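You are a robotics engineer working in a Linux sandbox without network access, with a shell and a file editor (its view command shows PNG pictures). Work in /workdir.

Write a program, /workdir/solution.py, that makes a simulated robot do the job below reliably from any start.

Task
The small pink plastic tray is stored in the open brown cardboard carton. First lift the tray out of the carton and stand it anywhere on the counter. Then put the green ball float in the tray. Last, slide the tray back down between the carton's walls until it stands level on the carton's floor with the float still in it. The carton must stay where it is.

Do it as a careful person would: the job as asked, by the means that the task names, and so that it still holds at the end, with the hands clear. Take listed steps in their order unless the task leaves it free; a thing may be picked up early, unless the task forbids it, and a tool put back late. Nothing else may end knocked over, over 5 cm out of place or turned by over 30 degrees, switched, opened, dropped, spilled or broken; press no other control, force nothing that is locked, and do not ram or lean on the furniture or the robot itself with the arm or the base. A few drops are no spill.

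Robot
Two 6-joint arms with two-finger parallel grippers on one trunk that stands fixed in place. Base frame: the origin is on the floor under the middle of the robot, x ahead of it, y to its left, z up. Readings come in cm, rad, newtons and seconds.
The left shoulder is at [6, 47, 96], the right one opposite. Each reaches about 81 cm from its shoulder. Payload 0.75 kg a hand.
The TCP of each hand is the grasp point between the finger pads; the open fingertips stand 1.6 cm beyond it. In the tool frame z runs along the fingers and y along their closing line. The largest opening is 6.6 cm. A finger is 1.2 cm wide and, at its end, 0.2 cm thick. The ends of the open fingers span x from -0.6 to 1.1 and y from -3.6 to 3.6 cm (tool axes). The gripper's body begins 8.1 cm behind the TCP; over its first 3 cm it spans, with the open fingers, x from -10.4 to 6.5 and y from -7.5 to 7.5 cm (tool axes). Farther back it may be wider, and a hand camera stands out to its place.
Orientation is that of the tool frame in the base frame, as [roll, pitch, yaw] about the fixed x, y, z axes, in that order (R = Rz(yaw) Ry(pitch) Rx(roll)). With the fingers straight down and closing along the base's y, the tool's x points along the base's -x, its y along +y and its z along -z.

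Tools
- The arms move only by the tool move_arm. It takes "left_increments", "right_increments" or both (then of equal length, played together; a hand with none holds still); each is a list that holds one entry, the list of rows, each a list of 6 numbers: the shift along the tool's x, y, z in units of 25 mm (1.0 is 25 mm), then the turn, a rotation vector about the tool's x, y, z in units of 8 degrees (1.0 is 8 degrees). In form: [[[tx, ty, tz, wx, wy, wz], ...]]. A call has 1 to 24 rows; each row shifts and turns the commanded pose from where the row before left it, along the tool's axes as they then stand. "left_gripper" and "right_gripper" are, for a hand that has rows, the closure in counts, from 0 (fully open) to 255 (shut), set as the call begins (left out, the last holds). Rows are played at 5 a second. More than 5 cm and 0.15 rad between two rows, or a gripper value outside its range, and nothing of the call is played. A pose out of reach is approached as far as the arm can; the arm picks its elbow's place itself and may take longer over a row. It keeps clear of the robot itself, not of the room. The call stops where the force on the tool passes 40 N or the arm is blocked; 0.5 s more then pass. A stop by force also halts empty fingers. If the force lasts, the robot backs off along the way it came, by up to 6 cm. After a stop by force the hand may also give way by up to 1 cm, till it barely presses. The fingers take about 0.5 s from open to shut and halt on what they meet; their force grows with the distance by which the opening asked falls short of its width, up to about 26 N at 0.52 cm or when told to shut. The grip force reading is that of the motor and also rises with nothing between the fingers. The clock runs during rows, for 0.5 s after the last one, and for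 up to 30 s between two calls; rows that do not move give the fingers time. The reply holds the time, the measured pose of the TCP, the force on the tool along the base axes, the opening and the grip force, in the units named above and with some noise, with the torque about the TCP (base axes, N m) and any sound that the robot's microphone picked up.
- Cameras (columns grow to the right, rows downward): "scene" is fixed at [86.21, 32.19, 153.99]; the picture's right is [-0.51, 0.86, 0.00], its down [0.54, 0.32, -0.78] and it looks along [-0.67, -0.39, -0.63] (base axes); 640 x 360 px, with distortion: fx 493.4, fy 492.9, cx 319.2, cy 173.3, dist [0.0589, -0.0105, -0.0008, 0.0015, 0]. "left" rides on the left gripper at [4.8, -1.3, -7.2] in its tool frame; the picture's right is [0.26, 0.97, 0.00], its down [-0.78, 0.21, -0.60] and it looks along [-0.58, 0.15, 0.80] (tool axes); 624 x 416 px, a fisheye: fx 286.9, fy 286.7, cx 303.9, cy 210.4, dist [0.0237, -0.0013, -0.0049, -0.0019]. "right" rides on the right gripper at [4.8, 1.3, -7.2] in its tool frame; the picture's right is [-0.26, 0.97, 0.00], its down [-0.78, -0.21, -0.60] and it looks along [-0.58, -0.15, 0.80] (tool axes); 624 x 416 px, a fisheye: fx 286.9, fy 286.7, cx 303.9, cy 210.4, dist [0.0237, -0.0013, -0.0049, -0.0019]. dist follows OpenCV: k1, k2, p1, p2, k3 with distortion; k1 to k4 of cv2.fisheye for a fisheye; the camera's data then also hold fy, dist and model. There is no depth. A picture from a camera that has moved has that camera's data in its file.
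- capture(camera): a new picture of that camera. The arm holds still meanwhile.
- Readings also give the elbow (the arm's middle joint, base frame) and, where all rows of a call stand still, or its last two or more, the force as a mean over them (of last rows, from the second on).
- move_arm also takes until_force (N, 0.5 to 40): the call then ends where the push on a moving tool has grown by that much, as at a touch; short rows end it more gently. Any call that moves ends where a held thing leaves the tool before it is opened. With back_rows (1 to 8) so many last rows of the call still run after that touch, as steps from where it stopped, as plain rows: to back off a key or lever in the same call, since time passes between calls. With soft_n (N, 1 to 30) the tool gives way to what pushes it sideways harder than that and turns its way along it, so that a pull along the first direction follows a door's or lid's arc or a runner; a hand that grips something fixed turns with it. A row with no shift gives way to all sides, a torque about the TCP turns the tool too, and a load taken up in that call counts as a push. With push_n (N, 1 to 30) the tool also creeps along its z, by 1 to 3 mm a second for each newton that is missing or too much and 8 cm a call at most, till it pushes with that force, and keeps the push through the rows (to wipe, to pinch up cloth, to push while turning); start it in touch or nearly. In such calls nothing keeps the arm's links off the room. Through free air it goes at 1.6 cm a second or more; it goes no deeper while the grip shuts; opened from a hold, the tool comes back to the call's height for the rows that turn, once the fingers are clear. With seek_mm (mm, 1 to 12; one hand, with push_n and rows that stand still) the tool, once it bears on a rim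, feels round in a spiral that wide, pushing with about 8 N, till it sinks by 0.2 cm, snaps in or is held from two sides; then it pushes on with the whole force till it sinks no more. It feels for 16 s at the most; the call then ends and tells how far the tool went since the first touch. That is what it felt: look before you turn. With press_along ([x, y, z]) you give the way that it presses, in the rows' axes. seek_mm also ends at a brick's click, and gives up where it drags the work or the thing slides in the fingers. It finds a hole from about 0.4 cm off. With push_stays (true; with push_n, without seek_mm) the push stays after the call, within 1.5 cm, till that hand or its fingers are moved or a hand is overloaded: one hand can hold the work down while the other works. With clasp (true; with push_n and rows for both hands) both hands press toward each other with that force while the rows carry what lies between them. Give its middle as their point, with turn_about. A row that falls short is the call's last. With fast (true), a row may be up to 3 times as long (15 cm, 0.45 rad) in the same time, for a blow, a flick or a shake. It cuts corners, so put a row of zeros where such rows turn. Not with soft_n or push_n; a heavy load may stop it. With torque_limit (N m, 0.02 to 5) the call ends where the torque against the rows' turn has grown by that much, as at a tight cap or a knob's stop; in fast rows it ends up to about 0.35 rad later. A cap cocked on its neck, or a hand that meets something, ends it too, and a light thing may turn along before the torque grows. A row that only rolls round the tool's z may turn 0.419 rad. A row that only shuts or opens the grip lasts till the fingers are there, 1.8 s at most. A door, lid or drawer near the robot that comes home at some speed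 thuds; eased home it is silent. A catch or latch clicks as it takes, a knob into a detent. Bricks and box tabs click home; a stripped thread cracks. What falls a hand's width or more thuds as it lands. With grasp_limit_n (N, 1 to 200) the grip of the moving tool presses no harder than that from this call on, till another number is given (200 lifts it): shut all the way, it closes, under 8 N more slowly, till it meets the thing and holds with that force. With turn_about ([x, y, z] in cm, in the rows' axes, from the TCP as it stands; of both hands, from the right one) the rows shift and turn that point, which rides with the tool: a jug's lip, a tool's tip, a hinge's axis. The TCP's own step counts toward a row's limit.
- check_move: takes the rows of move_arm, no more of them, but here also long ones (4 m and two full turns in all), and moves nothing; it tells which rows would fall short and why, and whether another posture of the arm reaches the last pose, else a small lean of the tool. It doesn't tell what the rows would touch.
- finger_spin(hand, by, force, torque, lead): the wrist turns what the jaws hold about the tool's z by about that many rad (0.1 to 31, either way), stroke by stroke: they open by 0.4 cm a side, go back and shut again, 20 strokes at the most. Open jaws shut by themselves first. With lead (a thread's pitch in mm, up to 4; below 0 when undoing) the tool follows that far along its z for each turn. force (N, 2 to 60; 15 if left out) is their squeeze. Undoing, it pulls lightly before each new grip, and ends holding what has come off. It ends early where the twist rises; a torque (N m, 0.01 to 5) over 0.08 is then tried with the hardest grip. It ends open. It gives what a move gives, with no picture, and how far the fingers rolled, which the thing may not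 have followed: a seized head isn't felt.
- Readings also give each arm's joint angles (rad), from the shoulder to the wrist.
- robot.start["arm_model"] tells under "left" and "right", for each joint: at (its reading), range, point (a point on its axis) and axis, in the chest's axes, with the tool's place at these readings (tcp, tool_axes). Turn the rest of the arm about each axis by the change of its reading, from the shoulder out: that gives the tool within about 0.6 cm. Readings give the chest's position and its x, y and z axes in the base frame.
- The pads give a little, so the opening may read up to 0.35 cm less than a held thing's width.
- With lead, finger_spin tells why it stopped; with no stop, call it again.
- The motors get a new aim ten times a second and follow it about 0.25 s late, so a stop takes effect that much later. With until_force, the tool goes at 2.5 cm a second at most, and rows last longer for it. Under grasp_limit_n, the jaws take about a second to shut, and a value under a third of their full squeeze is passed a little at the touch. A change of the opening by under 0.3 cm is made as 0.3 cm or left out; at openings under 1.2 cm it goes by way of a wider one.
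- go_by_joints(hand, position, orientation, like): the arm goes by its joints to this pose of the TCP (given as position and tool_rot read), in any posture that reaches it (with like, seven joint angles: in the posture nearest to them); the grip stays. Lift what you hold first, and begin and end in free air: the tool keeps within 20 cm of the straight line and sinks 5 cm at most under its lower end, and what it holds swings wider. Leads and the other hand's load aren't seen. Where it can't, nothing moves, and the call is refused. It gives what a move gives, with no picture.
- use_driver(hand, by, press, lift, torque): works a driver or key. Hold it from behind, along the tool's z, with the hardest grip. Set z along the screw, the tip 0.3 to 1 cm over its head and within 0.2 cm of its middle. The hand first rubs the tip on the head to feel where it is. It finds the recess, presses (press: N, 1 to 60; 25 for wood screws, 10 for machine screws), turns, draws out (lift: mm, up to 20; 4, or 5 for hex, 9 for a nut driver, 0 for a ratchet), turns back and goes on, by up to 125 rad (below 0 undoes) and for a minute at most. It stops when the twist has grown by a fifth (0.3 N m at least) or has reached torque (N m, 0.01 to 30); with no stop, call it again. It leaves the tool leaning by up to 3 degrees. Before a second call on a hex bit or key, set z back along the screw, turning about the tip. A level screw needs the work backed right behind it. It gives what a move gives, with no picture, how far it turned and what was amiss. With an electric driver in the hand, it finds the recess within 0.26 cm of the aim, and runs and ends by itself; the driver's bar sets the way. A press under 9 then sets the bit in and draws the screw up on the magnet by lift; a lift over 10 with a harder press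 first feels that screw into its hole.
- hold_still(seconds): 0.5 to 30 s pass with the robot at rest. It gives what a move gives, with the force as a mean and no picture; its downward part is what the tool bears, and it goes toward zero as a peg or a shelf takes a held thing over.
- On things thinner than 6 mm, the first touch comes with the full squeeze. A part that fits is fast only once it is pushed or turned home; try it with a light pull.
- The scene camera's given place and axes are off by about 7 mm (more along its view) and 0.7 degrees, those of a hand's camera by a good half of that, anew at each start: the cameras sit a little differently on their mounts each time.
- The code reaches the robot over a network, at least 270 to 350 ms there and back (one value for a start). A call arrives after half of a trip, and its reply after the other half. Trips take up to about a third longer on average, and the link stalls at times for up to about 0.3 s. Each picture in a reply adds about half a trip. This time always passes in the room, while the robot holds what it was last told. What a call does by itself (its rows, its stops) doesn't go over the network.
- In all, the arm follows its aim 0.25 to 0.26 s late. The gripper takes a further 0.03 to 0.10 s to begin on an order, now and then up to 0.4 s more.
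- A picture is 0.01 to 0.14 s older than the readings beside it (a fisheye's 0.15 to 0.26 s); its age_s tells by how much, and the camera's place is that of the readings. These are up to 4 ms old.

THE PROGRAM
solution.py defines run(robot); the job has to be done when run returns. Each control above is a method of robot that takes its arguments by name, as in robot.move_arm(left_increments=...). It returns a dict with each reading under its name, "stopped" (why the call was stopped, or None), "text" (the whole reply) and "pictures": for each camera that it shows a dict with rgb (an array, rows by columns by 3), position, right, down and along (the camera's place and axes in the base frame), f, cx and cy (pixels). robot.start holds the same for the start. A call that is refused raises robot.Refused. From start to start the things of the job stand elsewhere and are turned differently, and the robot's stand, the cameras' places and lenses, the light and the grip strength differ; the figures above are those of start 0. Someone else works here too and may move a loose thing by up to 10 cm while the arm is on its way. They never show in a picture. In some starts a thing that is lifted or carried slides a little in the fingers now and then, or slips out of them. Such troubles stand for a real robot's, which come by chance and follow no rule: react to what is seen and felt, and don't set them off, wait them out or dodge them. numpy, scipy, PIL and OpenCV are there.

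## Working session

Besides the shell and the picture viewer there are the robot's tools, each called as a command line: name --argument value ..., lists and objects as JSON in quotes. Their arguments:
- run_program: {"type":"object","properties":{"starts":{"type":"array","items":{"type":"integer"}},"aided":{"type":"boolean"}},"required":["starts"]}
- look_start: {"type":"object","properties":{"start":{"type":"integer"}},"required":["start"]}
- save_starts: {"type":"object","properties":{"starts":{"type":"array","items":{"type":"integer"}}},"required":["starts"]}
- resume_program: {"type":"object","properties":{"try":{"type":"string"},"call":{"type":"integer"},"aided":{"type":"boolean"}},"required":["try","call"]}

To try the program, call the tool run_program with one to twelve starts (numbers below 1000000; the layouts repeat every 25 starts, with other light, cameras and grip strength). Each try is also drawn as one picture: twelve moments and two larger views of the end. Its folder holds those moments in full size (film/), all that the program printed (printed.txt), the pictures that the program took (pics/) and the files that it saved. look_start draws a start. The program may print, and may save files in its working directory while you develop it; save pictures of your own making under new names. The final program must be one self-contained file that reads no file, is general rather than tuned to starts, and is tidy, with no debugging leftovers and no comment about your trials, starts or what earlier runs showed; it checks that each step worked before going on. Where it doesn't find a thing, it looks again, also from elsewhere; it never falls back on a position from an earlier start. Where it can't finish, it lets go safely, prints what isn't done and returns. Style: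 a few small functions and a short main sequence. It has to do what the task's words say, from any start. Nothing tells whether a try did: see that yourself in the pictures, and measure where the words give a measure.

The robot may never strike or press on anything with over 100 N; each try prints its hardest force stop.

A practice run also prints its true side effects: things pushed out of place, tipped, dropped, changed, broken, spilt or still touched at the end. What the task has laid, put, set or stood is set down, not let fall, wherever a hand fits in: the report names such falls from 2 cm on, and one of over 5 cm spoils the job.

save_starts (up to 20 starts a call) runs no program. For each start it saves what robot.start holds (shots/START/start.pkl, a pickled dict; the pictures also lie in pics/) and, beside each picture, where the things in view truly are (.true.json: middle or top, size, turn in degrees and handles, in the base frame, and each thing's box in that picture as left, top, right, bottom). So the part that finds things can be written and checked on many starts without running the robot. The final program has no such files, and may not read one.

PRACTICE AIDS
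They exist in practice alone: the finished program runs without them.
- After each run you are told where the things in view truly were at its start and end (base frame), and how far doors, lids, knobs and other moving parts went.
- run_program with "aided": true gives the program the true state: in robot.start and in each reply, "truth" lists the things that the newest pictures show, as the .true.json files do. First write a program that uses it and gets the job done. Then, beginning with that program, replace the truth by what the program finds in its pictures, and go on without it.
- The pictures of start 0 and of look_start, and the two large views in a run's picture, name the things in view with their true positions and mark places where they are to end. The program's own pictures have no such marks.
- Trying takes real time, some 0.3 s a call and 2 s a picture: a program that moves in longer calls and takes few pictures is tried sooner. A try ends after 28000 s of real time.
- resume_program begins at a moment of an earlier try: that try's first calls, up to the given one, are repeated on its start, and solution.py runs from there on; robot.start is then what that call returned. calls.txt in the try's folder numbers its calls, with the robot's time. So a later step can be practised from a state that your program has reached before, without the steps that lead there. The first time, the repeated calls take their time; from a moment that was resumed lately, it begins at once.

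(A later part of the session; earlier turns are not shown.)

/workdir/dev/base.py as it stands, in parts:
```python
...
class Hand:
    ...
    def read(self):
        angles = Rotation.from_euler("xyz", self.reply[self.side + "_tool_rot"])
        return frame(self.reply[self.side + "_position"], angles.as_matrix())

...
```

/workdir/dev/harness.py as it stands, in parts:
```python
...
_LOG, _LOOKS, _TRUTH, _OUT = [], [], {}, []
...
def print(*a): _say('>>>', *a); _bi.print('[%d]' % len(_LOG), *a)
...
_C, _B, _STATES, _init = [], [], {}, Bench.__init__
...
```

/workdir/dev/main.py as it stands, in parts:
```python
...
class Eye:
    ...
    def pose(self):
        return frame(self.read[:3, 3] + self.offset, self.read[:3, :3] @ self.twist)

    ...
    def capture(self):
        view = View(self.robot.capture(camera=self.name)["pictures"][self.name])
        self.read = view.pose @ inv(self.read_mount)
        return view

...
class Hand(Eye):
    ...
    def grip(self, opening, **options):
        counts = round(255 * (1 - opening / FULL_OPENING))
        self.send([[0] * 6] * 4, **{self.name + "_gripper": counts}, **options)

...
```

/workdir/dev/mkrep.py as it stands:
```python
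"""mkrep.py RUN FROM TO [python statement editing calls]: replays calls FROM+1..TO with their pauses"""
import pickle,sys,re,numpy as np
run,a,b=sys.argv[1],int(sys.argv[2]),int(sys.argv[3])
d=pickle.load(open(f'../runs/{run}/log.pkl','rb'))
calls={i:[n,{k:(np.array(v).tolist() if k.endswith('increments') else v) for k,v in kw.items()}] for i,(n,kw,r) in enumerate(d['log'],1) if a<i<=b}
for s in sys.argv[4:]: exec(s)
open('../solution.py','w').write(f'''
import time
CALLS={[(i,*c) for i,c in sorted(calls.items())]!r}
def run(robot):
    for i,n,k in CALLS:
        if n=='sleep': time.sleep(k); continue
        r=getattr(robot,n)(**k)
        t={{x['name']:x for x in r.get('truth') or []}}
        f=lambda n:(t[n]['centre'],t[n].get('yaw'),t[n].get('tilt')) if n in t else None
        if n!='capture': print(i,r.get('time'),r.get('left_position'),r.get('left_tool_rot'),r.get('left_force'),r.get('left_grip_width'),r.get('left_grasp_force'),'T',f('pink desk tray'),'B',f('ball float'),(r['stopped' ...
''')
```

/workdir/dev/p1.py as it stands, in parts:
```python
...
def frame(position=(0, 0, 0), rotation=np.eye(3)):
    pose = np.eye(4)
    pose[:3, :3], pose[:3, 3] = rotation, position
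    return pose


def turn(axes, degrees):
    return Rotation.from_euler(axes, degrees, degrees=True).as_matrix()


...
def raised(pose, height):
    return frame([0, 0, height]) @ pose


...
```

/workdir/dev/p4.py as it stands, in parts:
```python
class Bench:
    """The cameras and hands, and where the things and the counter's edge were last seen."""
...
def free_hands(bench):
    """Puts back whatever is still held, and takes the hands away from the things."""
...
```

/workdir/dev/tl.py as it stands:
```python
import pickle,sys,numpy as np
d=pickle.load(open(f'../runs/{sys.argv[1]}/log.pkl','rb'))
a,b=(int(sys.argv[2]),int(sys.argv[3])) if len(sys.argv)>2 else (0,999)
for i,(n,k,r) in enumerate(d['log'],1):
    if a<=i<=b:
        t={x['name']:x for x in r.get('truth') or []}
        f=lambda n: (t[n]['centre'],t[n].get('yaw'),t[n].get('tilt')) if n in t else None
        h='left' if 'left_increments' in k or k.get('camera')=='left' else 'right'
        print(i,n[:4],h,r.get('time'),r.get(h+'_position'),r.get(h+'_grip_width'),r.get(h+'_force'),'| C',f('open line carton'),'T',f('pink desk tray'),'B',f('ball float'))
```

resume_program --try "runs/013_start22" --call 72 --aided true

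```text
start 22: the program ran to its end; ended at 149 s after 11 calls; force stops 0; side effects: pink box is still touched; picture: runs/017_start22/film.png
truly, at the start (base frame, cm): pink desk tray middle [44.9, 7.0, 94.2], turned -90.0 degrees; glass counter top [81.5, -5.0, 92.0], turned -90.0 degrees; ball float middle [48.6, -10.7, 94.1], turned 16.0 degrees; line carton top [44.9, 7.0, 92.4], turned 0.0 degrees; open line carton middle [44.9, 7.0, 94.7], turned 0.0 degrees
truly, at the end (base frame, cm): pink desk tray middle [43.0, -10.0, 101.1], turned -102.0 degrees; ball float middle [42.5, -11.9, 101.9], turned -47.0 degrees; line carton top [44.9, 7.0, 92.4], turned 0.0 degrees; open line carton middle [44.9, 7.0, 94.7], turned 0.0 degrees; steel washer dish middle [73.0, -40.0, 92.7], turned -90.0 degrees
73 137.7 [43.87, -5.67, 95.48] [3.121, 0.674, 2.943] [-5.3, 12.2, 0.9] 0.28 33.4 T ([43.3, -9.9, 93.8], -100.0, 0) B ([42.9, -11.8, 94.6], -45.0, 0) 
74 139.1 [43.68, -5.72, 97.2] [3.123, 0.66, 2.941] [-13.8, 27.6, -6.1] 0.28 33.0 T ([43.0, -9.9, 95.5], -100.0, 1) B ([42.7, -11.8, 96.3], -45.0, 1) 
76 141.3 [43.73, -5.88, 100.94] [-3.117, 0.702, 2.942] [11.4, -24.4, 1.6] 0.28 33.1 T ([43.0, -10.1, 99.4], -102.0, 3) B ([42.6, -12.0, 100.2], -47.0, 3) 
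76.1 142.3 [43.72, -5.89, 100.97] [-3.119, 0.702, 2.938] [1.7, -2.1, -8.8] 0.28 33.3 T ([43.0, -10.1, 99.4], -102.0, 2) B ([42.6, -12.0, 100.3], -47.0, 2) 
76.2 143.4 [43.74, -5.87, 101.68] [-3.112, 0.705, 2.943] [-2.3, 2.2, -8.7] 0.28 33.1 T ([43.0, -10.1, 100.2], -102.0, 3) B ([42.6, -12.0, 101.0], -47.0, 3) 
76.3 144.7 [43.72, -5.85, 102.25] [-3.107, 0.708, 2.944] [4.3, -9.2, -1.9] 0.28 32.9 T ([43.0, -10.1, 100.8], -102.0, 3) B ([42.6, -12.0, 101.6], -47.0, 3) 
76.4 145.7 [43.76, -5.85, 101.88] [-3.112, 0.709, 2.939] [16.5, -33.4, 5.5] 0.28 33.1 T ([43.0, -10.1, 100.4], -102.0, 3) B ([42.6, -12.0, 101.2], -47.0, 3) 
76.5 146.8 [43.75, -5.82, 102.08] [-3.11, 0.71, 2.941] [10.7, -20.8, -0.1] 0.28 32.9 T ([43.0, -10.1, 100.6], -102.0, 3) B ([42.6, -12.0, 101.4], -47.0, 3) 
76.6 147.9 [43.73, -5.76, 102.37] [-3.112, 0.71, 2.941] [1.4, -0.3, -7.3] 0.28 32.9 T ([43.0, -10.0, 100.9], -102.0, 3) B ([42.6, -11.9, 101.7], -47.0, 3) 
76.7 148.9 [43.72, -5.75, 102.57] [-3.107, 0.712, 2.942] [5.6, -11.2, -3.7] 0.28 33.0 T ([43.0, -10.0, 101.1], -102.0, 3) B ([42.5, -11.9, 101.9], -47.0, 3)
```

```bash
cd /workdir/dev; python mkrep.py 013_start22 77 78 "
R=np.array(calls.pop(78)[1]['left_increments'][0])
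for j in range(9): calls[78+j/10]=['move_arm',{'left_increments':[[R[j].tolist()]]}]
"
```

```text
(no output)
```

resume_program --try "runs/017_start22" --call 83 --aided true

```text
start 22: the program ran to its end; ended at 159 s after 9 calls; force stops 0; side effects: pink box is still touched; picture: runs/018_start22/film.png
truly, at the start (base frame, cm): pink desk tray middle [44.9, 7.0, 94.2], turned -90.0 degrees; glass counter top [81.5, -5.0, 92.0], turned -90.0 degrees; ball float middle [48.6, -10.7, 94.1], turned 16.0 degrees; line carton top [44.9, 7.0, 92.4], turned 0.0 degrees; open line carton middle [44.9, 7.0, 94.7], turned 0.0 degrees
truly, at the end (base frame, cm): pink desk tray middle [46.0, 7.0, 102.4], turned -89.0 degrees; glass counter top [81.5, -5.0, 92.0], turned -90.0 degrees; ball float middle [46.0, 5.0, 103.2], turned -34.0 degrees; line carton top [44.9, 7.0, 92.4], turned 0.0 degrees; open line carton middle [44.9, 7.0, 94.7], turned 0.0 degrees; steel washer dish middle [73.0, -40.0, 92.7], turned -90.0 degrees
78.0 150.0 [43.98, -3.99, 103.06] [-3.107, 0.714, 2.965] [14.8, -30.8, 6.5] 0.28 32.9 T ([43.3, -8.3, 101.6], -101.0, 3) B ([42.9, -10.2, 102.4], -46.0, 3) 
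78.1 151.0 [44.2, -1.97, 103.24] [-3.107, 0.714, 2.99] [13.2, -27.6, 5.2] 0.28 32.4 T ([43.7, -6.3, 101.8], -99.0, 3) B ([43.3, -8.2, 102.6], -44.0, 3) 
78.2 152.1 [44.38, -0.08, 103.35] [-3.114, 0.719, 3.012] [12.9, -25.4, 4.2] 0.28 33.0 T ([44.0, -4.4, 101.9], -98.0, 3) B ([43.7, -6.3, 102.7], -43.0, 3) 
78.3 153.2 [44.59, 1.78, 103.44] [-3.122, 0.714, 3.03] [12.5, -23.7, 3.1] 0.28 33.2 T ([44.3, -2.5, 101.9], -96.0, 3) B ([44.0, -4.5, 102.7], -42.0, 3) 
78.4 154.3 [44.89, 3.71, 103.59] [-3.115, 0.715, 3.059] [12.5, -20.7, 2.6] 0.28 33.2 T ([44.7, -0.6, 102.1], -95.0, 3) B ([44.5, -2.6, 102.9], -40.0, 3) 
78.5 155.4 [45.13, 5.63, 103.7] [-3.122, 0.71, 3.079] [11.6, -19.9, 3.2] 0.28 33.0 T ([45.0, 1.3, 102.2], -93.0, 3) B ([44.9, -0.6, 103.0], -39.0, 3) 
78.6 156.4 [45.25, 7.48, 103.76] [-3.133, 0.71, 3.094] [12.3, -19.0, 1.9] 0.28 33.0 T ([45.3, 3.2, 102.2], -92.0, 2) B ([45.2, 1.2, 103.0], -37.0, 2) 
78.7 157.6 [45.49, 9.39, 103.82] [-3.135, 0.705, 3.121] [12.0, -17.3, 2.3] 0.28 33.0 T ([45.6, 5.1, 102.3], -91.0, 2) B ([45.6, 3.1, 103.1], -36.0, 2) 
78.8 158.6 [45.76, 11.24, 103.94] [-3.141, 0.707, 3.14] [12.1, -16.7, 1.4] 0.28 33.2 T ([46.0, 7.0, 102.4], -89.0, 2) B ([46.0, 5.0, 103.2], -34.0, 2)
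```

```bash
cd /workdir/dev; python mkrep.py 013_start22 72 77 "
R=np.array(calls.pop(76)[1]['left_increments'][0])
calls[76]=['move_arm',{'left_increments':[[R[0].tolist(),R[1].tolist(),(R[2]+R[3]).tolist()]]}]
"
```

```text
(no output)
```

resume_program --try "runs/013_start22" --call 72 --aided true

```text
start 22: the program ran to its end; ended at 143 s after 5 calls; force stops 0; side effects: pink box is still touched; picture: runs/019_start22/film.png
truly, at the start (base frame, cm): pink desk tray middle [44.9, 7.0, 94.2], turned -90.0 degrees; glass counter top [81.5, -5.0, 92.0], turned -90.0 degrees; ball float middle [48.6, -10.7, 94.1], turned 16.0 degrees; line carton top [44.9, 7.0, 92.4], turned 0.0 degrees; open line carton middle [44.9, 7.0, 94.7], turned 0.0 degrees
truly, at the end (base frame, cm): pink desk tray middle [42.8, -10.1, 100.0], turned -103.0 degrees; ball float middle [42.3, -11.9, 100.9], turned -48.0 degrees; line carton top [44.9, 7.0, 92.4], turned 0.0 degrees; open line carton middle [44.9, 7.0, 94.7], turned 0.0 degrees; steel washer dish middle [73.0, -40.0, 92.7], turned -90.0 degrees
73 137.7 [43.87, -5.67, 95.48] [3.121, 0.674, 2.943] [-5.3, 12.2, 0.9] 0.28 33.4 T ([43.3, -9.9, 93.8], -100.0, 0) B ([42.9, -11.8, 94.6], -45.0, 0) 
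74 139.1 [43.68, -5.72, 97.2] [3.123, 0.66, 2.941] [-13.8, 27.6, -6.1] 0.28 33.0 T ([43.0, -9.9, 95.5], -100.0, 1) B ([42.7, -11.8, 96.3], -45.0, 1) 
76 141.2 [43.68, -5.91, 101.94] [-3.108, 0.711, 2.935] [1.0, -2.1, -8.2] 0.28 33.1 T ([42.9, -10.2, 100.1], -102.0, 4) B ([42.5, -12.1, 100.9], -48.0, 4) 
77 142.5 [43.61, -5.82, 102.2] [-3.11, 0.707, 2.93] [-0.2, -0.4, -7.7] 0.28 33.5 T ([42.8, -10.1, 100.0], -103.0, 4) B ([42.3, -12.0, 100.9], -48.0, 4)
```

```bash
cd /workdir/dev; cat > slides.py <<'E'
import pickle,sys,glob,numpy as np
from scipy.spatial.transform import Rotation as Ro
np.set_printoptions(precision=1,suppress=True,linewidth=200)
for run in sorted(sum((glob.glob(f'../runs/{p}*') for p in sys.argv[1:]),[])):
    try: d=pickle.load(open(run+'/log.pkl','rb'))
    except Exception: continue
    out=[]; cur={'left':None,'right':None}
    for i,(n,k,r) in enumerate(d['log'],1):
        if n!='move_arm': continue
        h='left' if 'left_increments' in k else 'right'; t={x['name']:x for x in r.get('truth') or []}
        g=k.get(h+'_gripper'); w=r[h+'_grip_width']
        name='ball float' if w>2 else 'pink desk tray'
        if g is not None and g<255 or (cur[h] and w<0.1):
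            if cur[h]: out.append(cur[h]['txt']+(' OUT' if w<.1 else '')); cur[h]=None
            continue
        if name not in t: continue
        R=Ro.from_euler('xyz',r[h+'_tool_rot']).as_matrix(); rel=R.T@(np.array(t[name]['centre'])-r[h+'_position'])
        if g==255:
            if w>.1:
                full='ball float' in t and w<2 and np.linalg.norm(np.subtract(t['ball float']['centre'],t[name]['centre']))<6
                cur[h]=dict(rel=rel,z=r[h+'_position'][2],txt='B' if w>2 else 'F' if full else 'T',t0=r['time'],p=np.array(r[h+'_position']),path=0)
        elif cur[h]:
            c=cur[h]; c['path']+=np.linalg.norm(c['p']-r[h+'_position']); c['p']=np.array(r[h+'_position'])
            s=np.linalg.norm(rel-c['rel']); c['rel']=rel
            if s>.33: c['txt']+=' [%d: %.1f h%.1f p%.0f]'%(i,s,r[h+'_position'][2]-c['z'],c['path'])
    print(run[8:],' | '.join(out))
E
python slides.py 007 009 011 013
```

```text
007_start0 T | B [45: 1.1 h4.6 p13] | F
007_start11 T | B [27: 0.7 h1.4 p29] [75: 0.9 h3.6 p57] | F [99: 0.5 h1.7 p2] [108: 0.6 h0.8 p31]
007_start14 T | B [58: 0.5 h3.6 p32] | B [91: 0.7 h4.3 p39] | B [116: 0.5 h4.1 p16] | F [149: 1.0 h2.1 p28]
007_start2 T | B [44: 1.1 h5.2 p21] | F
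007_start23 T [22: 0.6 h6.9 p21] | B [50: 1.1 h3.3 p17] [63: 0.5 h5.4 p39] | B [103: 1.7 h3.0 p26] [104: 1.9 h3.9 p27] [114: 0.5 h4.9 p55] | B [139: 1.4 h3.0 p23] [140: 2.7 h4.0 p24] | F
007_start5 T [51: 0.9 h6.7 p24] [53: 0.7 h6.7 p25] | B [35: 0.5 h5.0 p35] [67: 0.4 h4.1 p66] | F
009_start10 T | B [44: 0.9 h4.5 p16] | F
009_start12 T [20: 0.4 h6.4 p24] [29: 0.4 h7.3 p54] | T [50: 0.4 h6.8 p24] [61: 0.5 h7.5 p30] | B [94: 0.6 h5.7 p16] | F | F | F | F | F [225: 0.4 h6.1 p43] | F [252: 0.4 h7.5 p25]
009_start3 T | B [42: 1.0 h6.4 p23] | F [68: 0.4 h7.1 p21]
009_start4 T | B [47: 0.6 h4.8 p14] | F
009_start6 T | B [23: 0.6 h1.0 p27] [48: 1.0 h4.4 p55] | F | F
009_start7 T | B | F
009_start8 T | B [47: 0.6 h5.2 p18] | F
009_start9 T | B | F
011_start11 T | B [51: 0.7 h4.9 p54] | F OUT | F [99: 0.6 h6.8 p7]
011_start12 T [19: 0.4 h6.6 p24] | B [43: 0.7 h4.4 p18] | F [70: 0.4 h7.3 p26]
013_start13 T [22: 0.4 h6.3 p25] [24: 0.5 h0.9 p30] | B [48: 0.6 h3.2 p14] | F
013_start14 T [43: 0.4 h6.6 p26] | B [58: 0.4 h4.1 p59] | F [88: 0.6 h7.2 p28]
013_start15 T | B [24: 0.4 h1.2 p24] [52: 0.6 h3.8 p53] | F
013_start16 T [19: 0.4 h6.3 p25] | B [45: 0.6 h4.2 p14] | F
013_start22 T | B [22: 0.4 h1.0 p25] [50: 0.6 h4.6 p53] | F
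013_start23 T [18: 0.4 h2.2 p2] [21: 0.4 h7.2 p21] | B | F
013_start5 T | B [58: 0.4 h3.3 p53] | F
013_start6 T | B [22: 0.6 h1.0 p26] [48: 0.9 h4.5 p55] | F
```

```bash
cd /workdir/dev; cat > slides.py <<'E'
import pickle,sys,glob,numpy as np
from scipy.spatial.transform import Rotation as Ro
for run in sorted(sum((glob.glob(f'../runs/{p}*') for p in sys.argv[1:]),[])):
    try: d=pickle.load(open(run+'/log.pkl','rb'))
    except Exception: continue
    out=[]; last={}
    for L in d['looks']:
        b=L['before']; h=b['name']
        if not b['load']: last.pop(h,None); continue
        n=next(iter(b['load'])); now=np.linalg.inv(L['rig'])@L['things'][n]
        if h not in last: out.append('B' if n=='ball' else 'TF'[len(b['load'])-1]); idx=len(out)-1
        else:
            prev,idx=last[h]; s=np.linalg.norm((now-prev)[:3,3]); a=np.degrees(Ro.from_matrix(now[:3,:3]@prev[:3,:3].T).magnitude())*(n=='tray')
            if s>.22 or a>2: out[idx]+=' [%d: %.1f %.0f]'%(L['call'],s,a)
        last[h]=(now,idx)
    print(run[8:],' | '.join(out))
E
python slides.py 007 009 011 013; python tl.py 007_start14 138 150 | cut -c1-220
```

```text
007_start0 T [19: 0.3 3] | B | F [78: 0.4 3]
007_start11 B [76: 0.4 0] | T | F [105: 0.3 3] [107: 0.3 3]
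007_start14 T | B [54: 0.2 0] | B [88: 0.4 0] | B [118: 0.5 0] | F [146: 0.3 3] [150: 0.9 3]
007_start2 T | B | F
007_start23 T [23: 0.4 1] | B [52: 1.0 0] | B | B [144: 0.6 0] | F
007_start5 B | T | F [97: 0.4 5] [102: 0.4 3]
009_start10 T | B | F
009_start12 T | T [63: 0.4 1] | B | F | F | F | F | F | F
009_start3 T | B | F
009_start4 T | B | F
009_start6 B | T [37: 0.2 2] [39: 0.2 4] | F [72: 0.1 3] | F
009_start7 T | B | F
009_start8 T | B | F
009_start9 T | B | F
011_start11 B | T | F | F [101: 0.6 1]
011_start12 T | B | F
013_start13 T [23: 0.6 1] [25: 0.5 2] | B | F
013_start14 B | T | F
013_start15 B | T | F
013_start16 T [21: 0.6 1] | B | F
013_start22 B | T | F
013_start23 T | B | F
013_start5 B | T | F
013_start6 B | T | F
138 capt left None None None None | C ([36.2, 12.0, 94.7], 0.0, 0) T ([49.5, 5.8, 93.8], -79.0, 0) B ([50.4, 4.0, 94.5], -64.0, 0)
139 move left 225.6 [48.7, 9.52, 96.13] 1.59 [2.0, -2.2, 5.8] | C ([36.2, 12.0, 94.7], 0.0, 0) T ([49.5, 5.8, 93.8], -79.0, 0) B ([50.4, 4.0, 94.5], -64.0, 0)
140 move left 227.4 [48.75, 9.51, 96.1] 0.29 [4.1, -7.7, 9.8] | C ([36.2, 12.0, 94.7], 0.0, 0) T ([49.6, 5.7, 93.8], -79.0, 0) B ([50.4, 4.0, 94.6], -64.0, 0)
141 move left 228.9 [48.62, 9.53, 97.28] 0.29 [-0.3, 0.7, -10.1] | C ([36.2, 12.0, 94.7], 0.0, 0) T ([49.4, 5.7, 95.0], -79.0, 1) B ([50.3, 3.9, 95.7], -64.0, 1)
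142 capt left None None None None | C ([36.2, 12.0, 94.7], 0.0, 0) T ([49.4, 5.7, 95.1], -79.0, 1) B ([50.3, 3.9, 95.9], -64.0, 1)
143 move left 231.6 [48.75, 9.36, 103.55] 0.29 [-7.4, 8.1, -9.9] | C ([36.2, 12.0, 94.7], 0.0, 0) T ([49.6, 5.4, 101.1], -80.0, 3) B ([31.7, -9.5, 98.3], 18.0, 89)
144 move left 234.1 [36.25, 15.97, 104.07] 0.29 [10.1, -16.0, 3.5] | C ([36.2, 12.0, 94.7], 0.0, 0) T ([36.3, 11.9, 101.6], -89.0, 4) B ([-35.0, -39.6, 2.2], 110.0, 5)
145 move left 235.4 [35.83, 15.8, 103.39] 0.29 [1.4, -1.1, 5.9] | C ([36.2, 12.0, 94.7], 0.0, 0) T ([35.8, 11.8, 100.8], -89.0, 3) B ([-44.0, -40.0, 2.1], 91.0, 126)
146 capt left None None None None | C ([36.2, 12.0, 94.7], 0.0, 0) T ([35.7, 11.8, 100.7], -89.0, 3) B ([-43.7, -39.7, 2.1], 90.0, 133)
147 move left 237.8 [36.43, 15.97, 103.31] 0.29 [-9.5, 13.9, -6.8] | C ([36.2, 12.0, 94.7], 0.0, 0) T ([36.2, 11.9, 100.7], -90.0, 1) B ([-46.4, -38.4, 2.1], 78.0, 60)
148 capt left None None None None | C ([36.2, 12.0, 94.7], 0.0, 0) T ([36.2, 11.9, 100.7], -90.0, 1) B ([-46.6, -38.5, 2.1], 75.0, 55)
149 move left 240.7 [36.51, 15.94, 98.19] 0.29 [0.8, -2.8, 7.3] | C ([36.2, 12.0, 94.7], 0.0, 0) T ([36.3, 12.0, 94.6], -89.0, 2) B ([-46.6, -38.5, 2.1], 75.0, 55)
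150 capt left None None None None | C ([36.2, 12.0, 94.7], 0.0, 0) T ([36.3, 12.0, 94.6], -89.0, 2) B ([-46.6, -38.5, 2.1], 75.0, 55)
```

```bash
cd /workdir/dev; sed -n '/== fill_tray/,/== return_tray/p' ../runs/013_start22/trace.txt | grep '^\[' | cut -c1-150; cat > mkvar.py <<'E'
"""mkvar.py RUN FROM TO variant... : one solution.py that plays the next variant at each try (counter in /workdir/dev/counter)"""
import pickle,sys,re,copy,numpy as np
from scipy.spatial.transform import Rotation as Ro
run,a,b=sys.argv[1],int(sys.argv[2]),int(sys.argv[3])
d=pickle.load(open(f'../runs/{run}/log.pkl','rb'))
base={i:[n,{k:(np.array(v).tolist() if k.endswith('increments') else v) for k,v in kw.items()}] for i,(n,kw,r) in enumerate(d['log'],1) if a<i<=b}
def rows(i,h='left'): return np.array(calls[i][1][h+'_increments'][0])
def resplit(i,n):
    R=rows(i); c=np.vstack([np.zeros(6),R.cumsum(0)]); t=np.linspace(0,len(R),n+1)
    calls[i][1]['left_increments']=[np.diff(np.array([np.interp(t,np.arange(len(R)+1),c[:,j]) for j in range(6)]).T,axis=0).tolist()]
def sq(i,f): calls[i][1]['grasp_limit_n']=f
def shift(i,h,v):
    R=Ro.from_euler('xyz',d['log'][i-1][2][h+'_tool_rot']).as_matrix(); calls[i+.5]=['move_arm',{h+'_increments':[[[*(R.T@v/5).tolist(),0,0,0]]*2]}]
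V=[]
for s in sys.argv[4:]:
    calls=copy.deepcopy(base); exec(s); V.append((s,[(i,*c) for i,c in sorted(calls.items())]))
open('counter','w').write('0')
open('../solution.py','w').write(f'''
import numpy as np
V={V!r}
def run(robot):
    j=int(open('/workdir/dev/counter').read()); open('/workdir/dev/counter','w').write(str(j+1)); name,calls=V[j]; out=[]
    for i,n,k in calls:
        r=getattr(robot,n)(**k)
        t={{x['name']:np.array(x['centre']) for x in r.get('truth') or []}}
        if n!='capture' and 'left_increments' in k and r['left_grip_width']<.5 and 'ball float' in t: out.append('%s: w%.2f dz%.1f B%s'%(i,r['left_grip_width'],r['left_position'][2]-t['pink desk tray'][2],(t['ball float']-t['pink desk tray']).round(1)))
    print(name,'=>',' | '.join(out))
''')
E
python mkvar.py 013_start22 72 78 "sq(73,3)" "sq(73,15)" "resplit(76,6)" "resplit(76,9)"
```

```text
[49] go right x1 [ 48.02 -33.41  99.  ] az 40 lean 30 err [-0.12 -0.04 -0.03] spare 19.3 open 3.82
[50] go right x1 [ 42.23 -12.    99.  ] az -21 lean 30 err [ 0.12 -0.03  0.02] spare 8.9 open 3.8
[51] look right off [-1.17  0.33 -0.02] [-0.1  0.8  0.5] edge -8.0
[52] go right x1 [ 42.26 -12.04  95.99] az -21 lean 30 err [-0.2   0.09 -0.15] spare 10.3 open 3.8
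[53] look right off [-1.17  0.33 -0.02] [-0.1  0.8  0.5] edge -8.0
[54] go right x1 [ 42.23 -11.9   94.55] az -21 lean 30 err [0.05 0.01 0.4 ] spare 10.6 open 3.8
[55] grip right 4.9 -> 4.92
[56] go right x1 [ 38.95 -10.66 100.97] az -20 lean 31 err [ 0.02  0.05 -0.38] spare 9.1 open 4.92
[57] grip right 6.6 -> 6.6
[58] look right off [-1.26  0.39 -0.01] [-0.1  0.8  0.5] edge -8.0
[60] go right x2 [ 32.01 -30.55 112.  ] az 0 lean 0 err [ 0.21 -0.08 -0.21] spare 12.8 open 6.6
```

resume_program --try "runs/013_start22" --call 72 --aided true

```text
start 22: the program crashed; ended at 138 s after 1 calls; force stops 0; side effects: pink box is still touched; picture: runs/020_start22/film.png
truly, at the start (base frame, cm): pink desk tray middle [44.9, 7.0, 94.2], turned -90.0 degrees; glass counter top [81.5, -5.0, 92.0], turned -90.0 degrees; ball float middle [48.6, -10.7, 94.1], turned 16.0 degrees; line carton top [44.9, 7.0, 92.4], turned 0.0 degrees; open line carton middle [44.9, 7.0, 94.7], turned 0.0 degrees
truly, at the end (base frame, cm): pink desk tray middle [43.3, -9.9, 93.8], turned -100.0 degrees; glass counter top [81.5, -5.0, 92.0], turned -90.0 degrees; ball float middle [42.9, -11.8, 94.5], turned -45.0 degrees; line carton top [44.9, 7.0, 92.4], turned 0.0 degrees; open line carton middle [44.9, 7.0, 94.7], turned 0.0 degrees; steel washer dish middle [73.0, -40.0, 92.7], turned -90.0 degrees
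Traceback (most recent call last):
  File "solution.py", line 8, in run
    t={x['name']:np.array(x['centre']) for x in r.get('truth') or []}
                          ~^^^^^^^^^^
KeyError: 'centre'
```

```bash
cd /workdir/dev; sed -i "s/np.array(x\['centre'\]) for x/np.array(x.get('centre',0)) for x/" mkvar.py; python mkvar.py 013_start22 72 78 "sq(73,3)" "sq(73,15)" "resplit(76,6)" "resplit(76,9)"
```

```text
(no output)
```

resume_program --try "runs/013_start22" --call 72 --aided true

```text
start 22: the program ran to its end; ended at 146 s after 6 calls; force stops 0; side effects: pink box is still touched; picture: runs/021_start22/film.png
truly, at the start (base frame, cm): pink desk tray middle [44.9, 7.0, 94.2], turned -90.0 degrees; glass counter top [81.5, -5.0, 92.0], turned -90.0 degrees; ball float middle [48.6, -10.7, 94.1], turned 16.0 degrees; line carton top [44.9, 7.0, 92.4], turned 0.0 degrees; open line carton middle [44.9, 7.0, 94.7], turned 0.0 degrees
truly, at the end (base frame, cm): pink desk tray middle [46.1, 7.0, 101.7], turned -89.0 degrees; ball float middle [46.1, 5.0, 102.5], turned -35.0 degrees; line carton top [44.9, 7.0, 92.4], turned 0.0 degrees; open line carton middle [44.9, 7.0, 94.7], turned 0.0 degrees; steel washer dish middle [73.0, -40.0, 92.7], turned -90.0 degrees
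sq(73,3) => 73: w0.36 dz1.7 B[-0.4 -1.9  0.8] | 74: w0.36 dz1.7 B[-0.3 -1.9  0.7] | 76: w0.36 dz1.6 B[-0.4 -1.9  0.8] | 77: w0.36 dz1.6 B[-0.5 -1.9  0.9] | 78: w0.36 dz1.6 B[ 0.  -2.   0.7]
```

resume_program --try "runs/013_start22" --call 72 --aided true

```text
start 22: the program ran to its end; ended at 146 s after 6 calls; force stops 0; side effects: pink box is still touched; picture: runs/022_start22/film.png
truly, at the start (base frame, cm): pink desk tray middle [44.9, 7.0, 94.2], turned -90.0 degrees; glass counter top [81.5, -5.0, 92.0], turned -90.0 degrees; ball float middle [48.6, -10.7, 94.1], turned 16.0 degrees; line carton top [44.9, 7.0, 92.4], turned 0.0 degrees; open line carton middle [44.9, 7.0, 94.7], turned 0.0 degrees
truly, at the end (base frame, cm): pink desk tray middle [46.0, 7.0, 101.8], turned -89.0 degrees; ball float middle [46.0, 5.0, 102.6], turned -35.0 degrees; line carton top [44.9, 7.0, 92.4], turned 0.0 degrees; open line carton middle [44.9, 7.0, 94.7], turned 0.0 degrees; steel washer dish middle [73.0, -40.0, 92.7], turned -90.0 degrees
sq(73,15) => 73: w0.32 dz1.7 B[-0.4 -1.9  0.8] | 74: w0.32 dz1.7 B[-0.3 -1.9  0.8] | 76: w0.32 dz1.5 B[-0.5 -1.9  0.8] | 77: w0.32 dz1.5 B[-0.4 -1.8  0.8] | 78: w0.32 dz1.6 B[ 0.  -2.   0.8]
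```

resume_program --try "runs/013_start22" --call 72 --aided true

```text
start 22: the program ran to its end; ended at 146 s after 6 calls; force stops 0; side effects: pink box is still touched; picture: runs/023_start22/film.png
truly, at the start (base frame, cm): pink desk tray middle [44.9, 7.0, 94.2], turned -90.0 degrees; glass counter top [81.5, -5.0, 92.0], turned -90.0 degrees; ball float middle [48.6, -10.7, 94.1], turned 16.0 degrees; line carton top [44.9, 7.0, 92.4], turned 0.0 degrees; open line carton middle [44.9, 7.0, 94.7], turned 0.0 degrees
truly, at the end (base frame, cm): pink desk tray middle [46.0, 7.0, 101.5], turned -90.0 degrees; ball float middle [45.4, 3.2, 102.2], turned -7.0 degrees; line carton top [44.9, 7.0, 92.4], turned 0.0 degrees; open line carton middle [44.9, 7.0, 94.7], turned 0.0 degrees; steel washer dish middle [73.0, -40.0, 92.7], turned -90.0 degrees
resplit(76,6) => 73: w0.28 dz1.7 B[-0.4 -1.9  0.8] | 76: w0.28 dz1.9 B[-1.5 -3.5  0.8] | 77: w0.28 dz1.8 B[-1.4 -3.5  0.8] | 78: w0.28 dz1.9 B[-0.5 -3.9  0.7]
```

resume_program --try "runs/013_start22" --call 72 --aided true

```text
start 22: the program ran to its end; ended at 147 s after 6 calls; force stops 0; side effects: pink box is still touched; picture: runs/024_start22/film.png
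truly, at the start (base frame, cm): pink desk tray middle [44.9, 7.0, 94.2], turned -90.0 degrees; glass counter top [81.5, -5.0, 92.0], turned -90.0 degrees; ball float middle [48.6, -10.7, 94.1], turned 16.0 degrees; line carton top [44.9, 7.0, 92.4], turned 0.0 degrees; open line carton middle [44.9, 7.0, 94.7], turned 0.0 degrees
truly, at the end (base frame, cm): pink desk tray middle [45.9, 7.0, 101.9], turned -90.0 degrees; ball float middle [45.9, 5.1, 102.6], turned -35.0 degrees; line carton top [44.9, 7.0, 92.4], turned 0.0 degrees; open line carton middle [44.9, 7.0, 94.7], turned 0.0 degrees; steel washer dish middle [73.0, -40.0, 92.7], turned -90.0 degrees
resplit(76,9) => 73: w0.28 dz1.7 B[-0.4 -1.9  0.8] | 74: w0.28 dz1.7 B[-0.3 -1.9  0.8] | 76: w0.28 dz1.5 B[-0.4 -1.9  0.8] | 77: w0.28 dz1.5 B[-0.5 -1.9  0.8] | 78: w0.28 dz1.5 B[ 0.  -2.   0.7]
```

```bash
cd /workdir/dev; cat > mkres.py <<'E'
"""mkres.py RUN CALL BODYFILE [statements]: solution.py that restores the program's state at CALL and runs test(bench, robot) of BODYFILE"""
import pickle,sys,base64,zlib
run,call,body=sys.argv[1],int(sys.argv[2]),open(sys.argv[3]).read()
d=pickle.load(open(f'../runs/{run}/log.pkl','rb'))
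main=''.join(open(f'p{i}.py').read() for i in (1,2,3,4))
open('counter','w').write('0')
open('../solution.py','w').write(main+open('harness.py').read()+f'''
import base64, zlib
_S=_pk.loads(zlib.decompress(base64.b64decode({base64.b64encode(zlib.compress(d['states'][call]))!r})))
_job=_run
def _restore(b,robot):
    vars(b).update(_S[0])
    for n,c in (('scene',Eye),('left',Hand),('right',Hand)):
        e=c.__new__(c); vars(e).update(_S[1][n]); e.robot=robot; setattr(b,n,e)
    b.hands=(b.right,b.left); _B[:]=[b]
def _run(robot):
    j=int(open('/workdir/dev/counter').read()); open('/workdir/dev/counter','w').write(str(j+1))
    b=Bench.__new__(Bench); _restore(b,robot); test(b,robot,j)
def carry_on(b,robot):
    global Bench
    free_hands(b); Bench=lambda r: b; _job(robot)
'''+body+'\n'+'\n'.join(sys.argv[4:])+'\n')
E
cat > b_stress.py <<'E'
def T(n): return np.array(_TRUTH[n]['centre'])
def cycles(b,robot,squeeze,N=24):
    h=b.left; robot.capture(camera='scene'); p0,t0,y0=h.pose,T('tray'),_TRUTH['tray']['yaw']; out=[]; Q=globals(); Q['print']=lambda *a: None
    def rel():
        R=turn('z',_TRUTH['tray']['yaw']+90); return R.T@(T('ball')-T('tray'))
    for c in range(N):
        try:
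            h.grip(0,grasp_limit_n=min(7,squeeze))
            if squeeze>7: h.grip(0,grasp_limit_n=squeeze)
            if h.opening<.15: out.append('miss'); break
            h.load={'tray':np.eye(4)}; g=h.pose; r0=rel(); d0=h.pose[2,3]-T('tray')[2]
            h.go(raised(g,2),pace=.8,runs=1); h.go(raised(g,7.2),pace=1.5); h.go(frame([0,3,0])@h.pose); h.go(raised(g,7.2))
            s=h.pose[2,3]-T('tray')[2]-d0; m=norm((rel()-r0)[:2])
            out.append('.' if s<.2 and m<.2 else '[y%.1f s%.1f m%.1f]'%(r0[1],s,m))
            if m>9: break
            h.go(raised(g,s+.1),pace=1.5); h.load={}; h.grip(1.4)
        except Trouble as e:
            out.append('[y%.1f OUT m%.1f]'%(r0[1],norm((rel()-r0)[:2]))); h.grip(1.4)
            if norm(rel())>6 or _TRUTH['tray']['tilt']>5: break
        goal=frame(T('tray'),turn('z',_TRUTH['tray']['yaw']-y0))@frame(-t0)@p0
        h.go(goal,pace=1.0)
    _bi.print('squeeze',squeeze,''.join(out))
def test(b,robot,j): cycles(b,robot,SQ[j])
E
python mkres.py 013_start22 71 b_stress.py "SQ=[200,3,12,200]"
```

```text
(no output)
```

resume_program --try "runs/013_start22" --call 71 --aided true

```text
start 22: the program ran to its end; ended at 147 s after 9 calls; force stops 0; side effects: pink box is still touched; picture: runs/025_start22/film.png
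truly, at the start (base frame, cm): pink desk tray middle [44.9, 7.0, 94.2], turned -90.0 degrees; glass counter top [81.5, -5.0, 92.0], turned -90.0 degrees; ball float middle [48.6, -10.7, 94.1], turned 16.0 degrees; line carton top [44.9, 7.0, 92.4], turned 0.0 degrees; open line carton middle [44.9, 7.0, 94.7], turned 0.0 degrees
truly, at the end (base frame, cm): pink desk tray middle [43.3, -10.0, 101.1], turned -102.0 degrees; glass counter top [81.5, -5.0, 92.0], turned -90.0 degrees; ball float middle [15.9, -12.6, 6.7], turned -100.0 degrees; line carton top [44.9, 7.0, 92.4], turned 0.0 degrees; open line carton middle [44.9, 7.0, 94.7], turned 0.0 degrees; steel washer dish middle [73.0, -40.0, 92.7], turned -90.0 degrees
squeeze 200 [y-1.9 s-0.1 m26.9]
```

resume_program --try "runs/013_start22" --call 71 --aided true

```text
start 22: the program ran to its end; ended at 536 s after 245 calls; force stops 0; side effects: none; picture: runs/026_start22/film.png
truly, at the start (base frame, cm): pink desk tray middle [44.9, 7.0, 94.2], turned -90.0 degrees; glass counter top [81.5, -5.0, 92.0], turned -90.0 degrees; ball float middle [48.6, -10.7, 94.1], turned 16.0 degrees; line carton top [44.9, 7.0, 92.4], turned 0.0 degrees; open line carton middle [44.9, 7.0, 94.7], turned 0.0 degrees
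truly, at the end (base frame, cm): pink desk tray middle [44.2, -4.6, 93.8], turned -101.0 degrees; glass counter top [81.5, -5.0, 92.0], turned -90.0 degrees; ball float middle [43.8, -3.8, 94.5], turned -83.0 degrees; line carton top [45.8, 11.2, 92.4], turned -10.0 degrees; open line carton middle [45.8, 11.2, 94.7], turned -10.0 degrees; steel washer dish middle [73.0, -40.0, 92.7], turned -90.0 degrees
squeeze 3 .[y-2.0 s0.4 m0.0][y-2.0 s1.9 m3.5][y-0.2 s-0.0 m0.8][y0.5 s0.2 m1.3].[y0.7 s-0.1 m0.2][y0.5 s0.0 m0.9][y-1.6 s0.2 m2.7].[y-1.2 s0.2 m2.9][y-2.2 s0.7 m1.4][y-0.4 s0.1 m0.8][y-1.2 s0.1 m1.5][y0.3 s0.0 m1.1][y-0.2 OUT m2.3][y0.9 s0.2 m5.1][y0.5 s0.3 m0.4].[y0.6 s1.0 m1.1][y0.6 s0.2 m1.0][y0.7 s0.4 m0.2][y0.8 OUT m1.7][y1.3 s1.0 m1.4]
```

```bash
cd /workdir/dev; sed -i "s/h.go(raised(g,7.2),pace=1.5); h.go(frame(\[0,3,0\])@h.pose); h.go(raised(g,7.2))/h.go(raised(g,7.4),pace=1.5); robot.hold_still(seconds=1)/" b_stress.py; python mkres.py 013_start22 71 b_stress.py "SQ=[3,5,12,200]"
```

```text
(no output)
```

resume_program --try "runs/013_start22" --call 71 --aided true

```text
start 22: the program ran to its end; ended at 488 s after 200 calls; force stops 0; side effects: none; picture: runs/027_start22/film.png
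truly, at the start (base frame, cm): pink desk tray middle [44.9, 7.0, 94.2], turned -90.0 degrees; glass counter top [81.5, -5.0, 92.0], turned -90.0 degrees; ball float middle [48.6, -10.7, 94.1], turned 16.0 degrees; line carton top [44.9, 7.0, 92.4], turned 0.0 degrees; open line carton middle [44.9, 7.0, 94.7], turned 0.0 degrees
truly, at the end (base frame, cm): pink desk tray middle [44.0, -8.7, 93.8], turned -93.0 degrees; glass counter top [81.5, -5.0, 92.0], turned -90.0 degrees; ball float middle [43.2, -12.0, 94.5], turned 140.0 degrees; line carton top [45.1, 8.1, 92.4], turned -2.0 degrees; open line carton middle [45.1, 8.1, 94.7], turned -2.0 degrees; steel washer dish middle [73.0, -40.0, 92.7], turned -90.0 degrees
squeeze 3 [y-2.0 s0.0 m1.1].........[y-2.9 s0.1 m4.2]..[y-3.8 s0.5 m0.0][y-3.8 OUT m0.0].[y-3.4 s-0.2 m0.6][y-2.8 s-0.2 m0.2][y-3.0 s-0.1 m4.3][y-3.9 s-0.3 m1.4]..[y-3.4 s-0.2 m0.3].
```

resume_program --try "runs/013_start22" --call 71 --aided true

```text
start 22: the program ran to its end; ended at 490 s after 200 calls; force stops 0; side effects: none; picture: runs/028_start22/film.png
truly, at the start (base frame, cm): pink desk tray middle [44.9, 7.0, 94.2], turned -90.0 degrees; glass counter top [81.5, -5.0, 92.0], turned -90.0 degrees; ball float middle [48.6, -10.7, 94.1], turned 16.0 degrees; line carton top [44.9, 7.0, 92.4], turned 0.0 degrees; open line carton middle [44.9, 7.0, 94.7], turned 0.0 degrees
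truly, at the end (base frame, cm): pink desk tray middle [46.3, -2.4, 93.8], turned -113.0 degrees; glass counter top [81.5, -5.0, 92.0], turned -90.0 degrees; ball float middle [45.7, -4.8, 94.5], turned 37.0 degrees; line carton top [46.6, 14.5, 92.4], turned -8.0 degrees; open line carton middle [46.6, 14.5, 94.7], turned -8.0 degrees; steel washer dish middle [73.0, -40.0, 92.7], turned -90.0 degrees
squeeze 5 .........[y-2.3 OUT m4.4]..[y-3.8 s0.1 m0.4][y-2.4 s0.1 m1.7][y-4.1 OUT m1.3].[y-3.5 OUT m3.6][y-0.6 s-0.1 m1.7]......
```

resume_program --try "runs/013_start22" --call 71 --aided true

```text
start 22: the program ran to its end; ended at 533 s after 227 calls; force stops 0; side effects: none; picture: runs/029_start22/film.png
truly, at the start (base frame, cm): pink desk tray middle [44.9, 7.0, 94.2], turned -90.0 degrees; glass counter top [81.5, -5.0, 92.0], turned -90.0 degrees; ball float middle [48.6, -10.7, 94.1], turned 16.0 degrees; line carton top [44.9, 7.0, 92.4], turned 0.0 degrees; open line carton middle [44.9, 7.0, 94.7], turned 0.0 degrees
truly, at the end (base frame, cm): pink desk tray middle [44.9, -5.0, 93.8], turned -101.0 degrees; glass counter top [81.5, -5.0, 92.0], turned -90.0 degrees; ball float middle [45.3, -5.8, 94.5], turned 99.0 degrees; line carton top [46.0, 10.9, 92.4], turned -9.0 degrees; open line carton middle [46.0, 10.9, 94.7], turned -9.0 degrees; steel washer dish middle [73.0, -40.0, 92.7], turned -90.0 degrees
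squeeze 12 .......[y-2.3 s0.1 m1.7]...........[y-0.7 s-0.1 m0.3]....
```

```bash
cd /workdir/dev; cat > b_stress.py <<'E'
def T(n): return np.array(_TRUTH[n]['centre'])
def cycles(b,robot,squeeze,j,N=50):
    h=b.left; robot.capture(camera='scene'); p0,t0,y0=h.pose,T('tray'),_TRUTH['tray']['yaw']; out=[]; Q=globals(); Q['print']=lambda *a: None
    robot.hold_still(seconds=1+.37*j)
    def rel():
        R=turn('z',_TRUTH['tray']['yaw']+90); return R.T@(T('ball')-T('tray'))
    for c in range(N):
        try:
            h.grip(0,grasp_limit_n=min(7,squeeze))
            if squeeze>7: h.grip(0,grasp_limit_n=squeeze)
            if h.opening<.15: out.append('miss'); break
            h.load={'tray':np.eye(4)}; g=h.pose; r0=rel(); d0=h.pose[2,3]-T('tray')[2]
            h.go(raised(g,2),pace=.8,runs=1); h.go(raised(g,7.4),pace=1.5); robot.hold_still(seconds=1)
            s=h.pose[2,3]-T('tray')[2]-d0; m=norm((rel()-r0)[:2])
            out.append('.' if s<.2 and m<.2 else '[y%.1f s%.1f m%.1f]'%(r0[1],s,m))
            if m>9: break
            h.go(frame(p0[:3,3]+[-.3,-.5,s+.2],p0[:3,:3]),pace=1.5); h.load={}; h.grip(1.4)
        except Trouble as e:
            out.append('[y%.1f OUT m%.1f]'%(r0[1],norm((rel()-r0)[:2]))); h.grip(1.4)
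            if norm(rel())>6 or _TRUTH['tray']['tilt']>5: break
        goal=frame(T('tray'),turn('z',_TRUTH['tray']['yaw']-y0))@frame(-t0)@p0
        h.go(goal,pace=1.0)
    _bi.print('squeeze',squeeze,''.join(out))
def test(b,robot,j): cycles(b,robot,SQ[j],j)
E
python mkres.py 013_start22 71 b_stress.py "SQ=[200,12,200,12,22,7]"
```

```text
(no output)
```

resume_program --try "runs/013_start22" --call 71 --aided true

```text
start 22: the program ran to its end; ended at 237 s after 61 calls; force stops 0; side effects: pink box is still touched; picture: runs/030_start22/film.png
truly, at the start (base frame, cm): pink desk tray middle [44.9, 7.0, 94.2], turned -90.0 degrees; glass counter top [81.5, -5.0, 92.0], turned -90.0 degrees; ball float middle [48.6, -10.7, 94.1], turned 16.0 degrees; line carton top [44.9, 7.0, 92.4], turned 0.0 degrees; open line carton middle [44.9, 7.0, 94.7], turned 0.0 degrees
truly, at the end (base frame, cm): pink desk tray middle [42.9, -10.6, 101.9], turned -103.0 degrees; glass counter top [81.5, -5.0, 92.0], turned -90.0 degrees; ball float middle [-2.9, -16.8, 6.7], turned 126.0 degrees; line carton top [44.9, 7.0, 92.4], turned 0.0 degrees; open line carton middle [44.9, 7.0, 94.7], turned 0.0 degrees; steel washer dish middle [73.0, -40.0, 92.7], turned -90.0 degrees
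squeeze 200 .....[y-2.2 s-0.2 m45.5]
```

resume_program --try "runs/013_start22" --call 71 --aided true

```text
start 22: the program ran to its end; ended at 889 s after 437 calls; force stops 0; side effects: pink box is still touched; picture: runs/031_start22/film.png
truly, at the start (base frame, cm): pink desk tray middle [44.9, 7.0, 94.2], turned -90.0 degrees; glass counter top [81.5, -5.0, 92.0], turned -90.0 degrees; ball float middle [48.6, -10.7, 94.1], turned 16.0 degrees; line carton top [44.9, 7.0, 92.4], turned 0.0 degrees; open line carton middle [44.9, 7.0, 94.7], turned 0.0 degrees
truly, at the end (base frame, cm): pink desk tray middle [42.6, -10.3, 101.1], turned -103.0 degrees; glass counter top [81.5, -5.0, 92.0], turned -90.0 degrees; ball float middle [10.9, -17.2, 6.7], turned 75.0 degrees; line carton top [44.9, 7.0, 92.4], turned 0.0 degrees; open line carton middle [44.9, 7.0, 94.7], turned 0.0 degrees; steel washer dish middle [73.0, -40.0, 92.7], turned -90.0 degrees
squeeze 12 .[y-2.0 s-0.1 m2.0][y-3.9 s-0.2 m1.3][y-4.0 s-0.3 m5.5][y0.5 s-0.1 m0.7].[y0.5 s-0.3 m0.2][y0.6 s-0.3 m0.8][y-0.4 s-0.3 m1.5][y-2.6 s-0.4 m0.3][y-1.6 s1.7 m3.7][y-0.6 s0.2 m0.2][y-0.9 s-0.5 m1.2].[y-1.1 s-0.4 m1.0]..[y-1.3 s-0.4 m0.7].[y-1.3 s-0.2 m0.7][y-1.7 s-0.2 m0.3][y-1.7 s-0.3 m0.5][y-2.0 s-0.3 m1.1][y-1.8 s-0.2 m3.0].[y-1.4 s-0.2 m0.5].[y-3.5 s0.2 m5.1][y-3.9 s-0.3 m1.3][y-4.0 s-0.2 m0.9][y-4.1 s-0.2 m0.7][y-4.0 s-0.3 m5.7][y-2.3 s-0.3 m3.6][y-3.9 s-0.3 m5.3][y-3.9 s0.4 m5.6][y0.9 s-0.2 m0.5][y0.7 s-0.3 m1.2][y0.1 s-0.1 m1.6].[y-3.4 s-0.1 m0.7][y-2.8 s-0.3 m2.2][y-2.6 s-0.2 m31.3]
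```

resume_program --try "runs/013_start22" --call 71 --aided true

```text
start 22: the program ran to its end; ended at 166 s after 19 calls; force stops 0; side effects: ball float on the floor; pink box is still touched; picture: runs/032_start22/film.png
truly, at the start (base frame, cm): pink desk tray middle [44.9, 7.0, 94.2], turned -90.0 degrees; glass counter top [81.5, -5.0, 92.0], turned -90.0 degrees; ball float middle [48.6, -10.7, 94.1], turned 16.0 degrees; line carton top [44.9, 7.0, 92.4], turned 0.0 degrees; open line carton middle [44.9, 7.0, 94.7], turned 0.0 degrees
truly, at the end (base frame, cm): pink desk tray middle [42.5, -10.3, 101.0], turned -103.0 degrees; glass counter top [81.5, -5.0, 92.0], turned -90.0 degrees; ball float middle [93.8, -59.7, 2.1], turned 149.0 degrees; line carton top [44.9, 7.0, 92.4], turned 0.0 degrees; open line carton middle [44.9, 7.0, 94.7], turned 0.0 degrees; steel washer dish middle [73.0, -40.0, 92.7], turned -90.0 degrees
squeeze 200 .[y-1.9 s-0.2 m72.0]
```

resume_program --try "runs/013_start22" --call 71 --aided true

```text
start 22: the program ran to its end; ended at 842 s after 408 calls; force stops 0; side effects: pink box is still touched; ball float is still touched; pink desk tray was let fall 3 cm into its place; picture: runs/033_start22/film.png
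truly, at the start (base frame, cm): pink desk tray middle [44.9, 7.0, 94.2], turned -90.0 degrees; glass counter top [81.5, -5.0, 92.0], turned -90.0 degrees; ball float middle [48.6, -10.7, 94.1], turned 16.0 degrees; line carton top [44.9, 7.0, 92.4], turned 0.0 degrees; open line carton middle [44.9, 7.0, 94.7], turned 0.0 degrees
truly, at the end (base frame, cm): pink desk tray middle [43.9, -7.6, 93.8], turned -101.0 degrees; glass counter top [81.5, -5.0, 92.0], turned -90.0 degrees; ball float middle [43.4, -6.7, 94.5], turned -148.0 degrees; line carton top [44.9, 7.4, 92.4], turned 0.0 degrees; open line carton middle [44.9, 7.4, 94.7], turned 0.0 degrees; steel washer dish middle [73.0, -40.0, 92.7], turned -90.0 degrees
```

resume_program --try "runs/013_start22" --call 71 --aided true

```text
start 22: the program ran to its end; ended at 799 s after 383 calls; force stops 0; side effects: ball float on the floor; pink box is still touched; picture: runs/034_start22/film.png
truly, at the start (base frame, cm): pink desk tray middle [44.9, 7.0, 94.2], turned -90.0 degrees; glass counter top [81.5, -5.0, 92.0], turned -90.0 degrees; ball float middle [48.6, -10.7, 94.1], turned 16.0 degrees; line carton top [44.9, 7.0, 92.4], turned 0.0 degrees; open line carton middle [44.9, 7.0, 94.7], turned 0.0 degrees
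truly, at the end (base frame, cm): pink desk tray middle [43.0, -10.4, 102.6], turned -103.0 degrees; glass counter top [81.5, -5.0, 92.0], turned -90.0 degrees; ball float middle [-56.2, -93.3, 2.1], turned -161.0 degrees; line carton top [44.9, 7.0, 92.4], turned 0.0 degrees; open line carton middle [44.9, 7.0, 94.7], turned 0.0 degrees; steel washer dish middle [73.0, -40.0, 92.7], turned -90.0 degrees
squeeze 22 .....[y-2.6 s-0.2 m1.2][y-3.9 s-0.3 m1.2][y-3.8 s-0.4 m1.3][y-4.0 s-0.2 m1.2][y-4.0 s-0.3 m5.5][y1.3 s-0.3 m0.2][y0.6 s-0.5 m1.3][y0.8 s-0.3 m1.1][y-0.4 s0.2 m1.7].[y0.3 s-0.2 m1.1][y-3.0 s-0.3 m4.2][y-1.4 s-0.1 m2.7].[y-3.5 s0.2 m5.0][y0.3 s-0.3 m0.3].[y0.1 s-0.3 m0.2]..[y0.8 s-0.5 m0.4][y-1.7 s0.2 m2.9][y-1.8 s-0.4 m0.6][y-1.7 s0.2 m1.0][y-1.1 OUT m1.2][y-0.8 s-0.5 m2.2][y-0.0 s-0.3 m1.5][y0.9 s-0.3 m0.7][y-2.1 s-0.4 m3.6][y0.7 s-0.4 m0.3][y0.7 s-0.5 m0.9][y-1.2 s-0.2 m127.2]
```

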